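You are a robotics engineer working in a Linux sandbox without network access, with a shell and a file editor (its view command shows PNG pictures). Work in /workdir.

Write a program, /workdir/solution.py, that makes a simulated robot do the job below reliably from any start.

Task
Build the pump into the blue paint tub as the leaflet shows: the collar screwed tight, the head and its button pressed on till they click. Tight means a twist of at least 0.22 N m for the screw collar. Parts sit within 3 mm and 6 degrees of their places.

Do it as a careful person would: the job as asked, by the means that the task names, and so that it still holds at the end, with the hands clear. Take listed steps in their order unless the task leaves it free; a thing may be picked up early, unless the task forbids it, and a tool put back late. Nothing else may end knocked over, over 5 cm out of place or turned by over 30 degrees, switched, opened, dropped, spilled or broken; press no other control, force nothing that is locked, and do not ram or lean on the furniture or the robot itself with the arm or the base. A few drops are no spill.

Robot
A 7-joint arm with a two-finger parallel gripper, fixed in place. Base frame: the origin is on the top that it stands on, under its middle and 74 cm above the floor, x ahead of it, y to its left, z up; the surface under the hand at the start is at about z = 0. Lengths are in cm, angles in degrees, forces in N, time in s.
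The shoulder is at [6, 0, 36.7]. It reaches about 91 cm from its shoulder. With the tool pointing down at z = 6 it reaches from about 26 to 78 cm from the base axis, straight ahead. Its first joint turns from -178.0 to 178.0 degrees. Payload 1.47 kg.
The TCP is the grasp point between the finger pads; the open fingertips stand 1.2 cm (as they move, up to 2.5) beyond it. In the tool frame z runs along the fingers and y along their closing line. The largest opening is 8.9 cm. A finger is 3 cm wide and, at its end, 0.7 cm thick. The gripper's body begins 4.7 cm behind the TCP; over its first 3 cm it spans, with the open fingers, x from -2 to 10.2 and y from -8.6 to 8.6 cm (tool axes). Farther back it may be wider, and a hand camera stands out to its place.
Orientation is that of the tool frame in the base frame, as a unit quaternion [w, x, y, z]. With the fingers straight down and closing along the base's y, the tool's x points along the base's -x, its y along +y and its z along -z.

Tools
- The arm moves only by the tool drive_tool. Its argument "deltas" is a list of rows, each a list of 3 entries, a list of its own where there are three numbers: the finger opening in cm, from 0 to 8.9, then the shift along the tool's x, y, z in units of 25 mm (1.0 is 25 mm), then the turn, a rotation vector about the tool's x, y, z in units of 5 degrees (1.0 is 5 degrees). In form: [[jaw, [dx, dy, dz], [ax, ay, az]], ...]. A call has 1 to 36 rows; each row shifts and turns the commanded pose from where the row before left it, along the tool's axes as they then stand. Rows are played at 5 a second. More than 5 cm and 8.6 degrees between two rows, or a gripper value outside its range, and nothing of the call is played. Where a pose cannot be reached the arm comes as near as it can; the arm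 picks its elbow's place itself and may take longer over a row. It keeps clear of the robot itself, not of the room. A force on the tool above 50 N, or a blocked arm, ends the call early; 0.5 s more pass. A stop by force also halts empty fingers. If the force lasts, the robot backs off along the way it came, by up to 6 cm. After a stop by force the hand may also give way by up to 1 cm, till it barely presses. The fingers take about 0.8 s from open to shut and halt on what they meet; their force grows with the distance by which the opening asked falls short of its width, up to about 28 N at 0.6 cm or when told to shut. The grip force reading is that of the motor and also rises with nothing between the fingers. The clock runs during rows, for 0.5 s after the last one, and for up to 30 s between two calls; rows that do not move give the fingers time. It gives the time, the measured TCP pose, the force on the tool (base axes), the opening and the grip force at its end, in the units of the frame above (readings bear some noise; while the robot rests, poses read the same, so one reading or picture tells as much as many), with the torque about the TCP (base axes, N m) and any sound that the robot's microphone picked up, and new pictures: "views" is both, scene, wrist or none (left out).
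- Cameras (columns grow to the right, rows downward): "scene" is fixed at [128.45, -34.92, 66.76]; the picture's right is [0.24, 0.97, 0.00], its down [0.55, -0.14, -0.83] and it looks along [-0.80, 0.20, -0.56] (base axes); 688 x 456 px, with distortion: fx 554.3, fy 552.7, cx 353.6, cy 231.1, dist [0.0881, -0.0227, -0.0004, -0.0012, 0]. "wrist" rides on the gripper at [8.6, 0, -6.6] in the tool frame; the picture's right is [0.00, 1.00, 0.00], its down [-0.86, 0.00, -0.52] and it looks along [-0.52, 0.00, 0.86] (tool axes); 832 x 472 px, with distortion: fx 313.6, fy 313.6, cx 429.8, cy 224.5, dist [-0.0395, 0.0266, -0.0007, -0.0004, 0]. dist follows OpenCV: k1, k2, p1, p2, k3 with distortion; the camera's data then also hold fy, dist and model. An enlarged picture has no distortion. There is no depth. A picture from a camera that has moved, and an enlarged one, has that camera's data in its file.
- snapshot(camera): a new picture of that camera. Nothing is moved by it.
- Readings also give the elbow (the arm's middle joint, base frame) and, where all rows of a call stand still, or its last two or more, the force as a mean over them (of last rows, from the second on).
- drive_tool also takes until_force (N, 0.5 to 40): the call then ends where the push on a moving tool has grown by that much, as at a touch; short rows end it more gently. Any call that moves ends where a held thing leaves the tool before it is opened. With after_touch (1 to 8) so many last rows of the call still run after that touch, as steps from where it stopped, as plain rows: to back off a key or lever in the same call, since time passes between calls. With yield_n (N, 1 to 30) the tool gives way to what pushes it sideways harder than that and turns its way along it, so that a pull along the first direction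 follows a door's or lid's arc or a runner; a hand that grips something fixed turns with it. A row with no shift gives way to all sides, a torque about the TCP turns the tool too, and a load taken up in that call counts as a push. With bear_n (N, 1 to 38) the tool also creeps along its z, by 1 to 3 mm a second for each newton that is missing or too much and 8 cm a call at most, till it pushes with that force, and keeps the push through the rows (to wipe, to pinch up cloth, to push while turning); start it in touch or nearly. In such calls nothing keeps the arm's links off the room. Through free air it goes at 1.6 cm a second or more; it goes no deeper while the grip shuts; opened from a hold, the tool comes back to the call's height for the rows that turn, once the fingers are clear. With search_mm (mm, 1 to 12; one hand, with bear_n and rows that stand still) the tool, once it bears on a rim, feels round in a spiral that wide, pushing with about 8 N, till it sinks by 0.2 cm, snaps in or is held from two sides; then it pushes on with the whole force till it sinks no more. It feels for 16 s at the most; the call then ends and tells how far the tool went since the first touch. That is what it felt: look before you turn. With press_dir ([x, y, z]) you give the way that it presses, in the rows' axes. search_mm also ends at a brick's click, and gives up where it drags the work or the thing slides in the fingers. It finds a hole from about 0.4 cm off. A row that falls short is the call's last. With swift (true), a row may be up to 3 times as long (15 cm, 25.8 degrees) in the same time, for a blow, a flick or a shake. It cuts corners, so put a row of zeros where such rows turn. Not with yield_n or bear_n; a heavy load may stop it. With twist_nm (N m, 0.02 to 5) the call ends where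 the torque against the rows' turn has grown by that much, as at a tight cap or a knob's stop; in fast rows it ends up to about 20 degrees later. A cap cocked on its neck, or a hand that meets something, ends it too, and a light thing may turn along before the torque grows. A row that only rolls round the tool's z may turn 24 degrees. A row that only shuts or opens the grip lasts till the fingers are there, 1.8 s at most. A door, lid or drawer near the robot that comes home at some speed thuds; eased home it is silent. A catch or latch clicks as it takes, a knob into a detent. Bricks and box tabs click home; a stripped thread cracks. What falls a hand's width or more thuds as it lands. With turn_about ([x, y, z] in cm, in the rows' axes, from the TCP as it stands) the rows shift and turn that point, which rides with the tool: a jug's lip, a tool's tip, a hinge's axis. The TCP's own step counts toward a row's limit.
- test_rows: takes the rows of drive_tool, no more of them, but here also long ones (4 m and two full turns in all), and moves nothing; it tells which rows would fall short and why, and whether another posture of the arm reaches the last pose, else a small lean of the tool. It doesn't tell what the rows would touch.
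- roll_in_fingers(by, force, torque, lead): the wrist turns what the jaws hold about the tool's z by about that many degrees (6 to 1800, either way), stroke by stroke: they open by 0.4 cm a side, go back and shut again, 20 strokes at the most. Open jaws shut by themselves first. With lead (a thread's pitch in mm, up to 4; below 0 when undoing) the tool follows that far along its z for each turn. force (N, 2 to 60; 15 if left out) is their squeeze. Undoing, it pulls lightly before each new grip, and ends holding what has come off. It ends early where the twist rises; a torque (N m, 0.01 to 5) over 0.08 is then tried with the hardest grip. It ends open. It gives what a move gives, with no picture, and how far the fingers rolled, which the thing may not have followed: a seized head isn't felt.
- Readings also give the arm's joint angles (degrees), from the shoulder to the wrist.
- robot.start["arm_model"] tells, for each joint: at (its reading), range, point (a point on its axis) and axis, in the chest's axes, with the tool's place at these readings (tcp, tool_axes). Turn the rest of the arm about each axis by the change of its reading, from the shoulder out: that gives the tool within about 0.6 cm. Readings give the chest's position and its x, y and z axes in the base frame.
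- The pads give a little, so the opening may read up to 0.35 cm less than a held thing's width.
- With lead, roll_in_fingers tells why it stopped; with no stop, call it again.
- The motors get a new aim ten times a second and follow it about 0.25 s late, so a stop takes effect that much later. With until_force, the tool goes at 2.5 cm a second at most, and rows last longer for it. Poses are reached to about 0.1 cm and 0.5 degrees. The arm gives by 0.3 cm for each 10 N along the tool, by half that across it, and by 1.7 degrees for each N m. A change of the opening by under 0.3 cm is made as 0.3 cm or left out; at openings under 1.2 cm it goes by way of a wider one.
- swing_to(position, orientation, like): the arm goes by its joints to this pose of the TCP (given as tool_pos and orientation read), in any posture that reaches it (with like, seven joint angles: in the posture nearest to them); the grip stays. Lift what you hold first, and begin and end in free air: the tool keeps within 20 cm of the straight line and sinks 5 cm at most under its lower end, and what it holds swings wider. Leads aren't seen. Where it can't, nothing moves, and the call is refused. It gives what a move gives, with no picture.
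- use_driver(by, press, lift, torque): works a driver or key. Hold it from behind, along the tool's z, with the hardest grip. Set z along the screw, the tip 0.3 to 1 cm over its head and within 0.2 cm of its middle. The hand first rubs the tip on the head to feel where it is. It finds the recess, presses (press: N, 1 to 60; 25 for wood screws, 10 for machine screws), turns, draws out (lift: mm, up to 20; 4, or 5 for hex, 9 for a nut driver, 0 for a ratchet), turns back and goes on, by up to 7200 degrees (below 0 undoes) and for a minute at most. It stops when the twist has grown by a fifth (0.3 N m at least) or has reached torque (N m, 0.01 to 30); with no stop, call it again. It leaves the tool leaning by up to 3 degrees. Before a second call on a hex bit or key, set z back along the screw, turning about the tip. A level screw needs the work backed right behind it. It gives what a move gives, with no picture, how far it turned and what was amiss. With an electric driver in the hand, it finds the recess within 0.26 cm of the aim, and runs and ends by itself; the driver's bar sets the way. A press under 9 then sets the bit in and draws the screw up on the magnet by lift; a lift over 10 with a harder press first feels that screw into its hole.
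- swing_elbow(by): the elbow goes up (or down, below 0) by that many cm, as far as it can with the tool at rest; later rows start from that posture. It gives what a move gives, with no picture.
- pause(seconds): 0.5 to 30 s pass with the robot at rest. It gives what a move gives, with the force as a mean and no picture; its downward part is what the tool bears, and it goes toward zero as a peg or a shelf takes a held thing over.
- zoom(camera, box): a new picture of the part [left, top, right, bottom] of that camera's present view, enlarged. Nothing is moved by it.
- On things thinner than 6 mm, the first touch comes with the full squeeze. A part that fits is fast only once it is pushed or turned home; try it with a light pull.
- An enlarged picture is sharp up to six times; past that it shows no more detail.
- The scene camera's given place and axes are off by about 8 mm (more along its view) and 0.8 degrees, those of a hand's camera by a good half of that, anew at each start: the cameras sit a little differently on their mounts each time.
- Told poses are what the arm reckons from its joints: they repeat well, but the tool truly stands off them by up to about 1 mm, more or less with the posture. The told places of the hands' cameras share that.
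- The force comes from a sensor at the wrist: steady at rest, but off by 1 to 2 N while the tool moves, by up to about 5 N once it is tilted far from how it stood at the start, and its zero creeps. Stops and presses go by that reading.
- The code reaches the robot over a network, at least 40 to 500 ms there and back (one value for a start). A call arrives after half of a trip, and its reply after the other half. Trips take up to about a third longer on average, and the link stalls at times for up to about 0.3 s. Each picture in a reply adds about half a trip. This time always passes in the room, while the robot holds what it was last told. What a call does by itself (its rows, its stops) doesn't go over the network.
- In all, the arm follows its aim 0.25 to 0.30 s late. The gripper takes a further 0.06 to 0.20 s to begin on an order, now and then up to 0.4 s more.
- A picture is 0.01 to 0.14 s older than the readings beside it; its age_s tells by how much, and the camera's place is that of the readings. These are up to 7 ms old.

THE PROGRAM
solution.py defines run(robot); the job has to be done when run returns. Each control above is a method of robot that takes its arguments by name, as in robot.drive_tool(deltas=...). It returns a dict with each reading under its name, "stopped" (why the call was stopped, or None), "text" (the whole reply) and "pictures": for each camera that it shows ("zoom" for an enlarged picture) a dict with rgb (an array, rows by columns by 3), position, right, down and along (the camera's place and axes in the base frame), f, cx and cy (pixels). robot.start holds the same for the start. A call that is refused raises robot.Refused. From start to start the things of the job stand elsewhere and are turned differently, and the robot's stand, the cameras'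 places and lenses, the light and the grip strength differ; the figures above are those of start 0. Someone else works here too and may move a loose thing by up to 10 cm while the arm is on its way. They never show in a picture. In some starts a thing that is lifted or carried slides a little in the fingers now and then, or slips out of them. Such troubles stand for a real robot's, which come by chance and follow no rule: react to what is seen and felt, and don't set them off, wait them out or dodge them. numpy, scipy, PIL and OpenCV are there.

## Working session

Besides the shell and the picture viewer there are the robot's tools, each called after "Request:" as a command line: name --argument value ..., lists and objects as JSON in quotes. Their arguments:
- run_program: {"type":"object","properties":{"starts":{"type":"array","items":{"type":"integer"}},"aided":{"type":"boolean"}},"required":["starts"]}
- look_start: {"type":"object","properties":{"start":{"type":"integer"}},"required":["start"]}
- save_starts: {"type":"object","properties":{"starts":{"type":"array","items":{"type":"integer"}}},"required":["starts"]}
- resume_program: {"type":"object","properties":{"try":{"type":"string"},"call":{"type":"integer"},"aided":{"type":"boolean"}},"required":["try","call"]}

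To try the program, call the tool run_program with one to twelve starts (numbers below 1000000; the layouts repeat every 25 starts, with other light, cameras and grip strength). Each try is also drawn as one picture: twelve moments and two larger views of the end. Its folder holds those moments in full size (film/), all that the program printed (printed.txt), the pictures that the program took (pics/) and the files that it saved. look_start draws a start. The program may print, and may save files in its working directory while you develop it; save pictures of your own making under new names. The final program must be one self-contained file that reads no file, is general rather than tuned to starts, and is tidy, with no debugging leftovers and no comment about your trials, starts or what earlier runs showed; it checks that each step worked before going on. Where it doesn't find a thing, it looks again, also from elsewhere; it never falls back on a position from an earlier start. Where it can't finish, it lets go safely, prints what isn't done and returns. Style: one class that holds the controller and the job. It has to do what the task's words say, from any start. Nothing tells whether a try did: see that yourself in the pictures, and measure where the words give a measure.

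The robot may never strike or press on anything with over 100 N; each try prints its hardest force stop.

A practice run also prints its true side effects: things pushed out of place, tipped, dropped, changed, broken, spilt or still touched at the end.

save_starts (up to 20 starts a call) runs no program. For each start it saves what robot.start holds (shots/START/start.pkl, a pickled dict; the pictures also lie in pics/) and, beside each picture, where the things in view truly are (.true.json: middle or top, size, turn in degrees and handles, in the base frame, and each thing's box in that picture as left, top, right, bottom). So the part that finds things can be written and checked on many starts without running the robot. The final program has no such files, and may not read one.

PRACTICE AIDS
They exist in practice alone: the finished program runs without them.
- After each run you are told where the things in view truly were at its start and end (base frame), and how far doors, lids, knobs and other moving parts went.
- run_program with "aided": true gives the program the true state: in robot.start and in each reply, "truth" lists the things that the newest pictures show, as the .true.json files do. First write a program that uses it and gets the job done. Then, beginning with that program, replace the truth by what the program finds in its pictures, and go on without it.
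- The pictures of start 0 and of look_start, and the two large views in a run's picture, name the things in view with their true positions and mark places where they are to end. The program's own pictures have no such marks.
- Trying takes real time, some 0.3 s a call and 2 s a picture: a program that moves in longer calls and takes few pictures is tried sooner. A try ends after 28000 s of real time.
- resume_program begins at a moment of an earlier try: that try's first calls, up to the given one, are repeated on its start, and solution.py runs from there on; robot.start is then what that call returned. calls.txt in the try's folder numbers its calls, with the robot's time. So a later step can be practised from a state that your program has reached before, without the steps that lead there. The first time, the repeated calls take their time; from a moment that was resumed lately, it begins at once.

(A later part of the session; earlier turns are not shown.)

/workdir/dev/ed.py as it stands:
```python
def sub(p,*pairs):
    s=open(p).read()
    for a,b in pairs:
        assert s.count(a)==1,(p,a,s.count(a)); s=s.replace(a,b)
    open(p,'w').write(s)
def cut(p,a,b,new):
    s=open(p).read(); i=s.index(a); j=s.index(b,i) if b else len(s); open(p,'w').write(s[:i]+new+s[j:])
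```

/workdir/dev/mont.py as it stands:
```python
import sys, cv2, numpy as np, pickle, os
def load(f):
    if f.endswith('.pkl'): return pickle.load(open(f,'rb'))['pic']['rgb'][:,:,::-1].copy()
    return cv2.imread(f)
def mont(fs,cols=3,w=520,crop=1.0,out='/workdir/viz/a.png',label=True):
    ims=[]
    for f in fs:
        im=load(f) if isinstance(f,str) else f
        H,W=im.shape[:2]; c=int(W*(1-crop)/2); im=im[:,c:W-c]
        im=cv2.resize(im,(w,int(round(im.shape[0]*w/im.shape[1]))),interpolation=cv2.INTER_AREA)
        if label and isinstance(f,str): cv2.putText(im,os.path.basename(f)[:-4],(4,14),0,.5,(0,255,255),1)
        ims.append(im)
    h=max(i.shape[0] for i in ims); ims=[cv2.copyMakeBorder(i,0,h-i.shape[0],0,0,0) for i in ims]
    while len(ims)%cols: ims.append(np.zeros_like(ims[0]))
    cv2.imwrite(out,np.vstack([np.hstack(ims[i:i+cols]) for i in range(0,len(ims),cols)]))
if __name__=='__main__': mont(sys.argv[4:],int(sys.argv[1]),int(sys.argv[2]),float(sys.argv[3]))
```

Request:
run_program --starts '[0,27,28,5,32,34,10,44]' --aided true

```text
start 0: the program ran to its end; ended at 779 s after 556 calls; force stops 0; side effects: none; picture: runs/017_start0/film.png
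truly, at the start (base frame, cm): blue paint tub middle [40.7, -32.8, 7.5], turned -64.0 degrees; pump barrel middle [60.8, -30.5, 1.9], turned 139.0 degrees; valve ball middle [76.6, -27.6, 0.7], turned -174.0 degrees; pump spring middle [34.3, 1.8, 1.0], turned 162.0 degrees; pump piston middle [39.6, -50.4, 4.3], turned -101.0 degrees; guide bush middle [48.3, -11.6, 1.0], turned -126.0 degrees; lock sleeve middle [39.3, 4.3, 1.3], turned -55.0 degrees; screw collar middle [58.2, -23.1, 1.5], turned -138.0 degrees; pump head middle [22.8, -18.1, 5.6], turned -107.0 degrees; blue button middle [58.9, -52.4, 0.9], turned -86.0 degrees; leaflet middle [15.8, -37.1, 13.3], turned 137.0 degrees; peg rack middle [28.2, -11.4, 2.7], turned 163.0 degrees
truly, at the end (base frame, cm): blue paint tub middle [40.8, -32.6, 7.5], turned -72.0 degrees; lock sleeve middle [40.8, -32.6, 17.9], turned -53.0 degrees; screw collar middle [40.8, -32.6, 15.1], turned 33.0 degrees; pump head middle [37.8, -33.5, 21.3], turned -72.0 degrees; blue button middle [40.8, -32.6, 23.4], turned -87.0 degrees; leaflet middle [15.8, -37.1, 13.3], turned 137.0 degrees; peg rack middle [28.2, -11.4, 2.7], turned 163.0 degrees; well rack middle [53.8, -41.0, 2.4], turned 135.0 degrees
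[556|778|1469|v60] DONE

start 27: the program ran to its end; ended at 331 s after 188 calls; force stops 0; side effects: none; picture: runs/017_start27/film.png
truly, at the start (base frame, cm): blue paint tub middle [44.3, 24.0, 7.5], turned 4.0 degrees; pump barrel middle [48.5, 41.0, 1.5], turned 93.0 degrees; valve ball middle [31.3, 19.2, 0.7], turned 38.0 degrees; pump spring middle [51.4, 37.4, 2.0], turned 47.0 degrees; pump piston middle [37.2, 36.6, 4.3], turned -3.0 degrees; guide bush middle [63.1, 28.1, 1.8], turned -33.0 degrees; lock sleeve middle [56.6, 14.5, 1.3], turned 171.0 degrees; screw collar middle [18.9, 11.2, 1.5], turned -15.0 degrees; pump head middle [71.1, 33.4, 5.6], turned 76.0 degrees; blue button middle [13.4, 45.8, 0.9], turned 41.0 degrees; leaflet middle [44.2, 55.7, 13.3], turned 1.0 degrees; well rack middle [23.0, 31.0, 2.4], turned 0.0 degrees; peg rack middle [66.0, 26.4, 2.7], turned -14.0 degrees
truly, at the end (base frame, cm): blue paint tub middle [44.3, 24.0, 7.5], turned 4.0 degrees; pump barrel middle [48.5, 40.6, 1.4], turned 91.0 degrees; valve ball middle [31.3, 19.2, 0.7], turned 38.0 degrees; pump spring middle [51.3, 37.2, 2.0], turned 40.0 degrees; pump piston middle [37.2, 36.6, 4.3], turned -3.0 degrees; guide bush middle [63.1, 28.1, 1.8], turned -33.0 degrees; lock sleeve middle [56.6, 14.5, 1.3], turned 171.0 degrees; screw collar middle [18.9, 11.2, 1.5], turned -15.0 degrees; pump head middle [71.1, 33.4, 5.6], turned 76.0 degrees; blue button middle [13.4, 45.8, 0.9], turned 41.0 degrees; leaflet middle [44.2, 55.7, 13.3], turned 1.0 degrees; peg rack middle [66.0, 26.4, 2.7], turned -14.0 degrees; well rack middle [23.0, 31.0, 2.4], turned 0.0 degrees
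[53|104|196|v6] setback: the barrel is not between the fingers as it should be
[74|140|238|v10] setback: the barrel is not between the fingers as it should be
[96|176|273|v14] setback: the barrel is not between the fingers as it should be
[118|209|310|v18] setback: the barrel is not between the fingers as it should be
[140|246|350|v22] setback: the barrel is not between the fingers as it should be
[163|285|388|v26] setback: the barrel is not between the fingers as it should be
[186|325|422|v30] setback: the barrel is not between the fingers as it should be
[188|331|426|v30] ['the barrel is not built in', 'the ball is not built in', 'the spring is not built in', 'the piston is not built in', 'the bush is not built in', 'the collar is not built in', 'the sleeve is not built in', 'the head is not built in', 'the button is not built in']

start 28: the program ran to its end; ended at 885 s after 574 calls; force stops 0; side effects: none; picture: runs/017_start28/film.png
truly, at the start (base frame, cm): blue paint tub middle [47.8, 21.1, 7.5], turned -173.0 degrees; pump barrel middle [19.8, 46.3, 1.5], turned 157.0 degrees; valve ball middle [57.7, 36.7, 0.7], turned 91.0 degrees; pump spring middle [71.0, 43.7, 2.0], turned 7.0 degrees; pump piston middle [33.4, 13.9, 4.3], turned 43.0 degrees; guide bush middle [70.4, 14.0, 1.0], turned 1.0 degrees; lock sleeve middle [62.5, 43.9, 1.3], turned -82.0 degrees; screw collar middle [42.8, 36.7, 1.5], turned -1.0 degrees; pump head middle [70.4, 37.0, 5.6], turned 86.0 degrees; blue button middle [51.0, 37.2, 0.9], turned 157.0 degrees; well rack middle [28.0, 31.0, 2.4], turned 0.0 degrees; leaflet middle [48.0, 57.7, 13.3], turned 0.0 degrees
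truly, at the end (base frame, cm): blue paint tub middle [47.8, 21.1, 7.5], turned -178.0 degrees; lock sleeve middle [47.7, 21.2, 17.9], turned -8.0 degrees; screw collar middle [47.8, 21.1, 15.1], turned 92.0 degrees; pump head middle [47.6, 24.3, 21.3], turned -178.0 degrees; blue button middle [47.7, 21.2, 23.4], turned 171.0 degrees; well rack middle [28.0, 31.0, 2.4], turned 0.0 degrees; leaflet middle [48.4, 57.5, 13.3], turned 0.0 degrees; peg rack middle [66.6, 29.3, 2.7], turned -4.0 degrees
[65|122|268|v7] setback: no clear way for the arm
[574|884|1666|v66] DONE

start 5: the program ran to its end; ended at 769 s after 547 calls; force stops 0; side effects: none; picture: runs/017_start5/film.png
truly, at the start (base frame, cm): blue paint tub middle [30.1, 31.4, 7.5], turned -178.0 degrees; pump barrel middle [13.9, 38.8, 1.5], turned 158.0 degrees; valve ball middle [33.4, 43.9, 0.7], turned 0.0 degrees; pump spring middle [41.6, 44.4, 2.0], turned 107.0 degrees; pump piston middle [19.7, 71.5, 4.3], turned -136.0 degrees; guide bush middle [31.2, 7.6, 1.0], turned 80.0 degrees; lock sleeve middle [26.0, -3.5, 1.3], turned 139.0 degrees; screw collar middle [14.0, 62.2, 1.5], turned -62.0 degrees; pump head middle [38.7, 14.7, 5.6], turned 4.0 degrees; blue button middle [37.2, 48.8, 0.9], turned -3.0 degrees
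truly, at the end (base frame, cm): blue paint tub middle [30.1, 31.3, 7.5], turned 176.0 degrees; lock sleeve middle [30.1, 31.3, 17.9], turned -88.0 degrees; screw collar middle [30.1, 31.3, 15.1], turned 133.0 degrees; pump head middle [30.2, 34.4, 21.3], turned 176.0 degrees; blue button middle [30.1, 31.3, 23.4], turned -78.0 degrees; peg rack middle [30.5, 17.3, 2.7], turned -86.0 degrees; leaflet middle [56.7, 38.7, 13.3], turned -89.0 degrees; well rack middle [31.0, 57.0, 2.4], turned -90.0 degrees
[547|769|1424|v63] DONE

start 32: the program ran to its end; ended at 875 s after 644 calls; force stops 0; side effects: none; picture: runs/017_start32/film.png
truly, at the start (base frame, cm): blue paint tub middle [41.1, 12.5, 7.5], turned 84.0 degrees; pump barrel middle [35.8, 31.0, 1.5], turned 9.0 degrees; valve ball middle [24.7, 32.1, 0.7], turned 91.0 degrees; pump spring middle [52.6, 16.7, 2.0], turned 103.0 degrees; pump piston middle [8.9, 43.0, 4.3], turned -109.0 degrees; guide bush middle [67.6, 23.6, 1.0], turned 59.0 degrees; lock sleeve middle [71.4, 32.0, 1.3], turned -164.0 degrees; screw collar middle [2.0, 36.1, 1.5], turned 74.0 degrees; pump head middle [61.2, 39.0, 5.6], turned 90.0 degrees; blue button middle [24.9, 20.6, 0.9], turned 88.0 degrees
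truly, at the end (base frame, cm): blue paint tub middle [41.1, 12.5, 7.5], turned 78.0 degrees; lock sleeve middle [41.1, 12.6, 17.9], turned 118.0 degrees; screw collar middle [41.1, 12.5, 15.1], turned 80.0 degrees; pump head middle [44.2, 12.0, 21.3], turned 78.0 degrees; blue button middle [41.1, 12.6, 23.4], turned -1.0 degrees
[83|130|245|v10] setback: the barrel could not be lined up with the tub
[591|818|1434|v68] setback: the button is not seen in its place
[644|875|1611|v73] DONE

start 34: the program ran to its end; ended at 1131 s after 651 calls; force stops 0; side effects: none; picture: runs/017_start34/film.png
truly, at the start (base frame, cm): blue paint tub middle [41.6, 36.3, 7.5], turned 148.0 degrees; pump barrel middle [39.0, 14.1, 1.5], turned 176.0 degrees; pump spring middle [56.4, 31.3, 2.0], turned -19.0 degrees; pump piston middle [12.2, 45.4, 4.3], turned 16.0 degrees; guide bush middle [75.1, 31.0, 1.0], turned -169.0 degrees; lock sleeve middle [85.6, 14.7, 1.3], turned -59.0 degrees; screw collar middle [31.3, 17.6, 1.5], turned -92.0 degrees; pump head middle [67.3, 39.3, 5.6], turned 94.0 degrees; blue button middle [7.9, 40.2, 0.9], turned 50.0 degrees
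truly, at the end (base frame, cm): blue paint tub middle [41.6, 36.2, 7.5], turned 142.0 degrees; lock sleeve middle [41.7, 36.3, 17.9], turned 72.0 degrees; screw collar middle [41.6, 36.2, 15.1], turned 15.0 degrees; pump head middle [43.7, 38.7, 21.3], turned 141.0 degrees; blue button middle [41.7, 36.3, 23.4], turned -64.0 degrees; leaflet middle [43.0, 57.7, 13.3], turned 0.0 degrees; well rack middle [23.0, 31.0, 2.4], turned 0.0 degrees; peg rack middle [64.6, 31.1, 2.7], turned 3.0 degrees
[107|199|327|v13] setback: the barrel could not be lined up with the tub
[651|1130|2019|v75] DONE

start 10: the program ran to its end; ended at 987 s after 618 calls; force stops 0; side effects: none; picture: runs/017_start10/film.png
truly, at the start (base frame, cm): blue paint tub middle [54.3, -12.0, 7.5], turned -45.0 degrees; pump barrel middle [26.8, -9.9, 1.8], turned 142.0 degrees; valve ball middle [29.3, 5.8, 0.7], turned -9.0 degrees; pump spring middle [76.1, -17.6, 2.0], turned -104.0 degrees; pump piston middle [40.0, -17.4, 4.3], turned -93.0 degrees; guide bush middle [71.1, -29.8, 1.0], turned 74.0 degrees; lock sleeve middle [50.7, -36.0, 1.3], turned -136.0 degrees; screw collar middle [40.9, -6.9, 1.5], turned -45.0 degrees; pump head middle [69.6, -21.7, 5.6], turned 47.0 degrees; blue button middle [17.9, -9.1, 0.9], turned -76.0 degrees; well rack middle [34.6, 2.1, 2.4], turned -45.0 degrees; leaflet middle [60.5, 9.2, 13.3], turned -45.0 degrees
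truly, at the end (base frame, cm): blue paint tub middle [54.3, -12.0, 7.5], turned -51.0 degrees; lock sleeve middle [54.3, -12.1, 17.9], turned 139.0 degrees; screw collar middle [54.3, -12.0, 15.1], turned 1.0 degrees; pump head middle [52.0, -14.1, 21.3], turned -50.0 degrees; blue button middle [54.4, -12.1, 23.4], turned -166.0 degrees; leaflet middle [60.5, 9.2, 13.3], turned -45.0 degrees; well rack middle [34.6, 2.1, 2.4], turned -45.0 degrees; peg rack middle [61.7, -25.4, 2.7], turned -43.0 degrees
[617|987|1864|v65] DONE

start 44: the program ran to its end; ended at 846 s after 615 calls; force stops 0; side effects: none; picture: runs/017_start44/film.png
truly, at the start (base frame, cm): blue paint tub middle [44.1, 20.7, 7.5], turned 148.0 degrees; pump barrel middle [43.3, -3.1, 1.5], turned -177.0 degrees; valve ball middle [19.7, 28.7, 0.7], turned -36.0 degrees; pump spring middle [73.5, 38.9, 2.0], turned -143.0 degrees; pump piston middle [59.5, 23.2, 4.3], turned 91.0 degrees; guide bush middle [75.4, 16.4, 1.0], turned 10.0 degrees; lock sleeve middle [58.5, 18.9, 1.3], turned -26.0 degrees; screw collar middle [17.4, 16.0, 1.5], turned 140.0 degrees; pump head middle [70.3, 24.4, 5.6], turned 90.0 degrees; blue button middle [9.2, 27.0, 0.9], turned -61.0 degrees; well rack middle [28.0, 16.0, 2.4], turned 0.0 degrees; leaflet middle [48.0, 42.7, 13.3], turned 0.0 degrees
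truly, at the end (base frame, cm): blue paint tub middle [44.2, 20.6, 7.5], turned 144.0 degrees; lock sleeve middle [44.3, 20.6, 17.9], turned 101.0 degrees; screw collar middle [44.2, 20.6, 15.1], turned -97.0 degrees; pump head middle [46.1, 23.1, 21.3], turned 144.0 degrees; blue button middle [44.3, 20.6, 23.4], turned 179.0 degrees; leaflet middle [48.0, 42.7, 13.3], turned 0.0 degrees; well rack middle [28.0, 16.0, 2.4], turned 0.0 degrees
[186|261|389|v25] setback: the arm was stopped on its way (the held thing left the tool; the commanded pose is now the measured one)
[411|602|939|v53] setback: the sleeve slipped in the fingers or out of them
[615|846|1561|v74] DONE
```

```bash
cd /workdir
head -32 runs/017_start27/log.txt | cut -c1-200; ls runs/017_start27 | head -30; python3 dev/mont.py 2 832 1 runs/017_start27/v003_loc_barrel_0.jpg runs/017_start27/v005_pick_barrel_0.jpg runs/017_start27/v009_pick_barrel_0.jpg runs/017_start27/film/03*.png
```

```text
[16|25|27|v1] tuned [0.91 0.82 0.77 0.85 0.91]
[34|49|131|v1] survey 5 views; mounts [ 0.72 -0.18 -0.62 -0.23 -0.45 -0.09] [ 0.13 -0.9   1.15 -0.26 -0.19  0.39]
    tub err [ 0.08 -0.12 -0.04] lean 0/0
[34|49|131|v2] == barrel
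   stack ['scene'] [-0.    0.01] 0.78 err [ 0.08 -0.11 -0.04] 
[41|85|172|v3] locate barrel 1.25 ['0.86@84', '0.86@84'] [41.65 40.5   0.76] err [ 0.06 -0.13 -0.04] lean 84/85
   plan barrel REGRASP lean 70 [ 0.    1.69 12.71] 4.1s
[45|92|184|v5] pick barrel sup 0.85 d 0.02 err [ 0.05 -0.14 -0.06] lean 84/85 tool lean 14
[53|104|196|v6] !! setback: the barrel is not between the fingers as it should be
[55|110|201|v6] == barrel
   stack ['scene'] [-0.  0.] 0.78 err [ 0.08 -0.11 -0.04] 
[62|120|217|v7] locate barrel 1.27 ['0.85@84'] [41.65 40.46  0.75] err [ 0.07 -0.12 -0.05] lean 84/85
   plan barrel REGRASP lean 70 [ 0.    1.69 12.76] 0.7s
[66|129|227|v9] pick barrel sup 0.83 d 0.05 err [ 0.09 -0.08 -0.06] lean 84/85 tool lean 14
[74|140|238|v10] !! setback: the barrel is not between the fingers as it should be
[76|146|243|v10] == barrel
   stack ['scene'] [-0.  0.] 0.77 err [ 0.08 -0.11 -0.04] 
[83|154|255|v11] locate barrel 1.25 ['0.85@85', '0.85@85', '0.28@85'] [41.76 40.15  0.71] err [ 0.17 -0.07 -0.02] lean 85/85
   plan barrel REGRASP lean 100 [ 0.    1.86 12.34] 1.2s
[87|163|264|v13] pick barrel sup 0.86 d 0.07 err [ 0.1  -0.11 -0.01] lean 84/85 tool lean 16
[96|176|273|v14] !! setback: the barrel is not between the fingers as it should be
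[98|182|277|v14] == barrel
   stack ['scene'] [-0.  0.] 0.76 err [ 0.08 -0.12 -0.04] 
[105|190|288|v15] locate barrel 1.28 ['0.84@84'] [41.7  40.24  0.74] err [ 0.11 -0.08  0.03] lean 84/85
   plan barrel REGRASP lean 70 [ 0.    1.69 13.26] 1.3s
[109|197|296|v17] pick barrel sup 0.86 d 0.05 err [ 0.12 -0.12  0.02] lean 85/85 tool lean 14
[118|209|310|v18] !! setback: the barrel is not between the fingers as it should be
[120|215|315|v18] == barrel
   stack ['scene'] [-0.  0.] 0.77 err [ 0.08 -0.11 -0.04] 
[127|225|330|v19] locate barrel 1.24 ['0.86@84'] [41.65 40.38  0.72] err [ 0.07 -0.11 -0.  ] lean 84/85
   plan barrel REGRASP lean 120 [ 0.    1.88 12.86] 0.8s
[132|235|341|v21] pick barrel sup 0.87 d 0.06 err [ 0.06 -0.05 -0.02] lean 84/85 tool lean 36
calls.txt
film
film.png
log.txt
pics
printed.txt
solution.py
start.pkl
v001_survey.pkl
v002_begin_barrel.pkl
v003_loc_barrel.pkl
v003_loc_barrel_0.jpg
v004_plan_barrel.pkl
v005_pick_barrel.pkl
v005_pick_barrel_0.jpg
v006_begin_barrel.pkl
v007_loc_barrel.pkl
v007_loc_barrel_0.jpg
v008_plan_barrel.pkl
v009_pick_barrel.pkl
v009_pick_barrel_0.jpg
v010_begin_barrel.pkl
v011_loc_barrel.pkl
v011_loc_barrel_0.jpg
v012_plan_barrel.pkl
v013_pick_barrel.pkl
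v013_pick_barrel_0.jpg
v014_begin_barrel.pkl
v015_loc_barrel.pkl
v015_loc_barrel_0.jpg
```

View /workdir/viz/a.png

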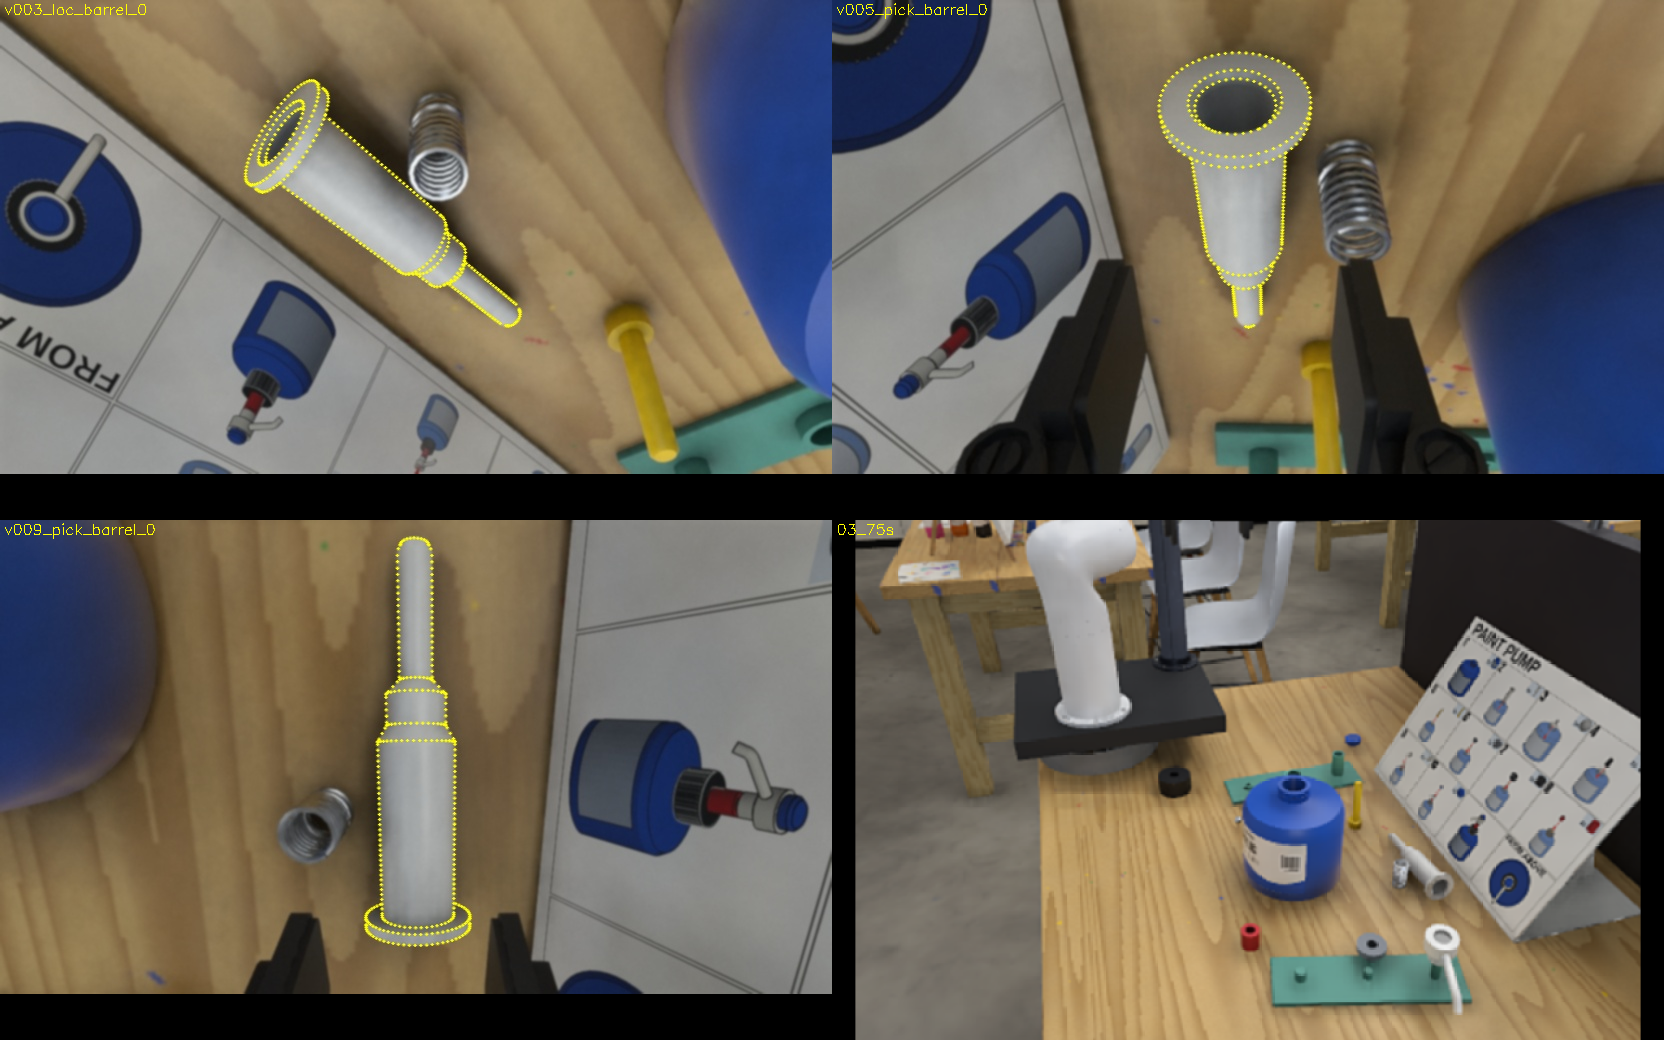

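```bash
cd /workdir; ls; ls dev; wc -l dev/p[0-9]*_*.py
```

```text
dev
pics
runs
shots
solution.py
start0
viz
__pycache__
aid.py
bak1
build.py
d1.py
d2.py
e1.py
e2.py
e3.py
e4.py
ed.py
fit0.py
gv.py
hd.py
kin0.py
lib.py
log.py
mont.py
mounts.pkl
ov.py
p0_head.py
p1_geo.py
p2_shapes.py
p3_class.py
p4_arm.py
p5_see.py
p5_spot.py
p6_plan.py
p7_look.py
p8_job.py
pump.py
survey0.py
sv.py
t1.py
t10.py
t11.py
t12.py
t13.py
t14.py
t15.py
t16.py
t17.py
t18.py
t19.py
t2.py
t20.py
t21.py
t3.py
t4.py
t5.py
t6.py
t7.py
t8.py
t9.py
   13 dev/p0_head.py
   64 dev/p1_geo.py
  118 dev/p2_shapes.py
   27 dev/p3_class.py
  189 dev/p4_arm.py
  270 dev/p5_see.py
  175 dev/p5_spot.py
  141 dev/p6_plan.py
  269 dev/p7_look.py
  338 dev/p8_job.py
 1604 total
```

```bash
cd /workdir/dev; cat p0_head.py p1_geo.py p2_shapes.py p3_class.py
```

```text
"""Builds the paint pump into the blue tub, in the order of the leaflet.

Lengths are in cm, angles in degrees and forces in N. A pose is a 4 x 4 matrix in the base frame.
A part's own frame has its origin under its middle and its z along its axis, upward as it is built in.
"""
import contextlib
import itertools

import cv2
import numpy as np
from scipy.spatial.transform import Rotation

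UP = np.array([0.0, 0.0, 1.0])


def unit(v):
    return v / np.maximum(np.linalg.norm(v, axis=-1, keepdims=True), 1e-12)


def pose(shift=(0, 0, 0), turn=(0, 0, 0)):
    """The pose (or poses) that turns by a rotation vector (degrees) and then shifts."""
    shift, turn = np.broadcast_arrays(np.asarray(shift, float), np.asarray(turn, float))
    matrix = np.tile(np.eye(4), shift.shape[:-1] + (1, 1))
    matrix[..., :3, :3] = Rotation.from_rotvec(np.radians(turn).reshape(-1, 3)).as_matrix().reshape(*turn.shape, 3)
    matrix[..., :3, 3] = shift
    return matrix


def spin(angle):
    return pose(turn=np.multiply.outer(angle, UP))


def raised(frame, height):
    return pose(np.multiply.outer(height, UP)) @ frame


def moved(frame, points):
    """Points of a frame (or of many frames) in the outer frame."""
    return points @ np.swapaxes(frame[..., :3, :3], -1, -2) + frame[..., None, :3, 3]


def turn_between(first, second):
    """The rotation vector (degrees, outer axes) that takes the first frame's axes to the second's."""
    change = second[..., :3, :3] @ np.swapaxes(first[..., :3, :3], -1, -2)
    return np.degrees(Rotation.from_matrix(change).as_rotvec())


def heading(vector):
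    return np.degrees(np.arctan2(vector[..., 1], vector[..., 0]))


def lean_of(frame):
    """The angle between a frame's z and the vertical."""
    return np.degrees(np.arccos(np.clip(frame[..., 2, 2], -1, 1)))


def wrapped(angle):
    return (angle + 180) % 360 - 180


def level(angle):
    return np.stack([np.cos(np.radians(angle)), np.sin(np.radians(angle)), 0.0 * angle], -1)


def grid(*values):
    """All combinations of some values, as one flat array for each."""
    return [each.ravel() for each in np.meshgrid(*values)]


def hand_frame(yaw, tilt, place=(0, 0, 0)):
    """The tool pointing down with its camera toward yaw; a tilt above 0 lifts the camera's side."""
    return pose(place) @ spin(yaw) @ pose(turn=np.multiply.outer(tilt, [0, -1, 0])) @ pose(turn=(180, 0, 0))


def fingertip(opening):
    """How far the fingertips stand beyond the TCP."""
    return np.sqrt(30.25 - (opening / 2 - 0.9) ** 2) - 2.99


def lathe(profile, frame=None, smooth=()):
    """A solid of revolution from its (radius, height) outline; smooth lists corners that show no edge."""
    profile = np.array(profile, float)
    size = np.round((profile.max(0) + [1, 2]) / GRAIN).astype(int)
    inside = np.zeros(size[::-1], np.uint8)
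    cv2.fillPoly(inside, [np.round((profile + [0, 1]) / GRAIN * 16).astype(np.int32)], 1, shift=4)
    depth = cv2.distanceTransform(1 - inside, cv2.DIST_L2, 5) - cv2.distanceTransform(inside, cv2.DIST_L2, 5)
    return dict(profile=profile, smooth=smooth, depth=depth * GRAIN, frame=pose() if frame is None else frame)


def rod(radius, length, frame):
    return lathe([(0, 0), (radius, 0), (radius, length), (0, length)], frame)


def prism(section, half):
    """A convex (y, z) outline, counterclockwise, drawn out from x = -half to half."""
    section = np.array(section, float)
    side = unit(np.roll(section, -1, 0) - section)
    return dict(section=section, half=half, normals=side[:, ::-1] * [1, -1], frame=pose())


def slab(half, y_from, y_to, z_from, z_to):
    return prism([(y_from, z_from), (y_to, z_from), (y_to, z_to), (y_from, z_to)], half)


def tube(outer, inner, length, y):
    return lathe([(0, 0), (outer, 0), (outer, length), (inner, length), (inner, 0.1), (0, 0.1)], pose((0, y, PLATE)))


GRAIN = 0.025
PLATE = 0.8
ON_PEG = 3.95
SHAPES = {
    "tub": [lathe([(0, 0), (7, 0), (7, 11.2), (6.4, 12.3), (2.15, 13.2), (2.15, 15), (1.65, 15), (1.65, 2), (0, 2)],
                  smooth=(1, 4, 7))],
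    "barrel": [lathe([(0, 0), (0.48, 0), (0.6, 0.25), (0.6, 4.45), (1.1, 4.95), (1.1, 6.05), (1.45, 6.65),
                      (1.45, 13.48), (2.1, 13.48), (2.1, 13.9), (1.3, 13.9), (1.14, 13.7), (1.14, 7), (0, 7)],
                     smooth=(2, 12))],
    "ball": [lathe([(0.65 * np.sin(a), 0.65 - 0.65 * np.cos(a)) for a in np.linspace(0, np.pi, 13)])],
    "spring": [lathe([(0.82, 0), (1.02, 0), (1.02, 3.92), (0.82, 3.92), (0.82, 0)], smooth=(0, 4))],
    "piston": [lathe([(0, 0), (0.95, 0), (1.1, 0.15), (1.1, 1.45), (0.6, 1.45), (0.6, 8.35), (0.45, 8.53), (0, 8.53)],
                     smooth=(1, 4, 5))],
    "bush": [lathe([(0.65, 0), (0.97, 0), (1.14, 0.25), (1.14, 1.2), (1.85, 1.2), (1.85, 2), (0.65, 2), (0.65, 0)],
                   smooth=(2, 7))],
    "collar": [lathe([(2.25, 0), (2.7, 0), (2.7, 3), (0.74, 3), (0.74, 2.7), (2.25, 2.7), (2.25, 0)],
                     smooth=(4, 5, 6))],
    "sleeve": [lathe([(0.67, 0), (1.2, 0), (1.2, 2.6), (0.67, 2.6), (0.67, 0)], smooth=(4,))],
    "head": [lathe([(0, 1.4), (0.65, 1.4), (0.65, 0), (1.2, 0), (1.2, 1.8), (1.9, 1.8), (1.9, 3.6), (1.02, 3.6),
                    (1.02, 2.9), (0, 2.9)], smooth=(1, 8)),
             rod(0.5, 5.47, pose((1.5, 0, 2.47), (0, 94.1, 0))), rod(0.5, 1.5, pose((6.96, 0, 2.08), (0, 145, 0)))],
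    "button": [lathe([(0, 0), (0.95, 0), (0.95, 0.7), (1.5, 0.7), (1.5, 1.41), (1.2, 1.7), (0, 1.7)])],
    "well rack": [slab(3.5, -11.5, 11.5, 0, PLATE), tube(1.15, 0.7, 4.0, 8), tube(1.7, 1.25, 1.2, 0),
                  tube(0.9, 0.4, 0.7, -8)],
    "peg rack": [slab(3.5, -11.5, 11.5, 0, PLATE), rod(0.55, 4.5, pose((0, 8, PLATE))),
                 rod(0.55, 1.2, pose((0, 0, PLATE))), rod(0.75, 1.2, pose((0, -8, PLATE)))],
    "leaflet": [prism([(-9.65, 0.3), (-9.15, 0), (5.9, 26.2), (5.4, 26.5)], 21), slab(21, -9, 9.65, 0, 0.3)],
    "wall": [slab(150, 9.65, 60, -1, 150)],
    "stand": [slab(14.5, -15, 21.5, 7, 10), rod(12, 7, pose()), rod(3.5, 90, pose((-10, 16.6, 10)))],
    "column": [rod(7.5, 33, pose((6, 0, 10)))],
}
RACKS = ("well rack", "peg rack")
STEPS = ("barrel", "ball", "spring", "piston", "bush", "collar", "sleeve", "head", "button")
# For each part: its width where it is gripped, the heights between which it has that width, and the heights
# between which the fingers have to stay for it to go into its place.
GRIPS = {
    "barrel": (2.9, (6.65, 13.48), (8.0, 13.3)),
    "ball": (1.3, (0.55, 0.75), (0.0, 99)),
    "spring": (2.04, (0, 3.92), (1.6, 99)),
    "piston": (1.2, (1.45, 8.35), (4.0, 99)),
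    "bush": (3.7, (1.2, 2.0), (0.8, 99)),
    "collar": (5.4, (0, 3.0), (0.8, 99)),
    "sleeve": (2.4, (0, 2.6), (0.5, 99)),
    "head": (3.8, (1.8, 3.6), (1.0, 99)),
    "button": (3.0, (0.7, 1.41), (0.78, 99)),
}
# For each part: the height at which it comes to rest when put in, that of the rim under the fingers, and that of
# the top of what is built by then.
LEVELS = {
    "barrel": (1.52, 15.0, 15.0), "ball": (6.65, 15.45, 15.45), "spring": (8.55, 15.45, 15.45),
    "piston": (12.5, 15.45, 15.45), "bush": (14.22, 15.45, 21.05), "collar": (14.6, 13.3, 21.05),
    "sleeve": (16.6, 16.6, 21.05), "head": (20.1, 19.2, 21.05), "button": (22.6, 23.2, 23.25),
}
FASTENED = {"collar": 13.6, "head": 19.6, "button": 22.5}
# For the parts that end deep in the barrel: the radii and the height at which they show from above.
IN_BORE = {"ball": ((0.3, 0.4, 0.5), 7.3), "spring": ((0.95, 1.0, 1.05), 8.55)}
MOUTH = 15.45
PITCH = 0.4
ATTEMPTS = 7
LABEL_HALF = 84
TIGHT = 0.3
HARDEST = 45
SPREAD = 1.6
RISE = 6.0
HOVER = 2.0
STILL = np.zeros((2, 3))
DRAWN_IN = (-28, 0, 116, 0, 92)
# Colours as ranges of red and of blue against green, and of lightness: logarithms, with the table's wood as zero.
COLOURS = {
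    "wood": ((-0.09, 0.1), (-0.17, 0.14), (-1, 1)),
    "white": ((-0.34, -0.08), (0.2, 0.58), (-0.15, 3)),
    "paper": ((-0.4, -0.05), (0.2, 0.7), (-0.6, 3)),
    "grey": ((-0.34, -0.1), (0.25, 0.62), (-0.7, 0.15)),
    "black": ((-0.4, 0.15), (-0.2, 0.65), (-6, -0.47)),
    "steel": ((-0.32, -0.04), (0.12, 0.55), (-6, 3)),
    "blue": ((-3, -0.1), (0.65, 4), (-6, 3)),
    "red": ((0.4, 4), (-2, 2), (-6, 3)),
    "yellow": ((-0.15, 0.25), (-5, -0.3), (-1, 3)),
    "green": ((-1.5, -0.42), (0.05, 0.6), (-2, 3)),
}
# For each thing: its colour, its thickness, and the angles of its axis from the vertical at which it can rest.
LOOKS = {
    "tub": ("blue", 12, (0,)), "well rack": ("green", 7, (0,)), "head": ("white", 3.8, (0, 90, 180, 270)),
    "peg rack": ("green", 7, (0,)), "barrel": ("white", 2.9, (84.6,)), "collar": ("black", 5, (0, 90, 180)),
    "bush": ("grey", 3.5, (0, 53, 180)), "piston": ("yellow", 1.6, (0, 94)), "sleeve": ("red", 2.4, (0, 90)),
    "button": ("blue", 2.8, (0, 180)), "spring": ("steel", 2.2, (0, 90)), "ball": ("steel", 1.3, (0,)),
}


class Setback(Exception):
    """A step went wrong in a way that a new look and a new attempt may mend."""


class PumpBuilder:
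    """Finds the parts, moves the arm and builds the pump."""

    def __init__(self, robot):
        self.robot = robot
        self.model = {key: np.array(value, float) for key, value in robot.start["arm_model"].items()}
        self.chest = pose(robot.start["chest position"])
        self.mounts = {"wrist": pose(), "scene": pose()}  # how each camera sits off its told pose
        self.things = {"stand": pose(), "column": pose()}  # the map: each known thing's pose
        self.lost = {}  # where a part that is not on the map was last
        self.overviews, self.sights = [], []  # pictures of the table, and of the part that is to be picked
        self.label = 0.0  # the heading of the middle of the tub's label
        self.built = ["tub"]
        self.held, self.hold, self.width = None, pose(), 0.0  # the part in the fingers, its pose there, their gap
        self.tried = []  # the tool poses in which the present part has been approached
        self.near_seat = self.clicked = False
        self.zero = np.zeros(3)
        self.note(robot.start)
        self.opening = min(self.reading["gripper_width"], 8.9)
        self.cameras = {camera: self.view_of(camera, picture) for camera, picture in robot.start["pictures"].items()}
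        self.cameras["wrist"]["told"] = np.linalg.inv(self.tool) @ self.cameras["wrist"]["told"]
```

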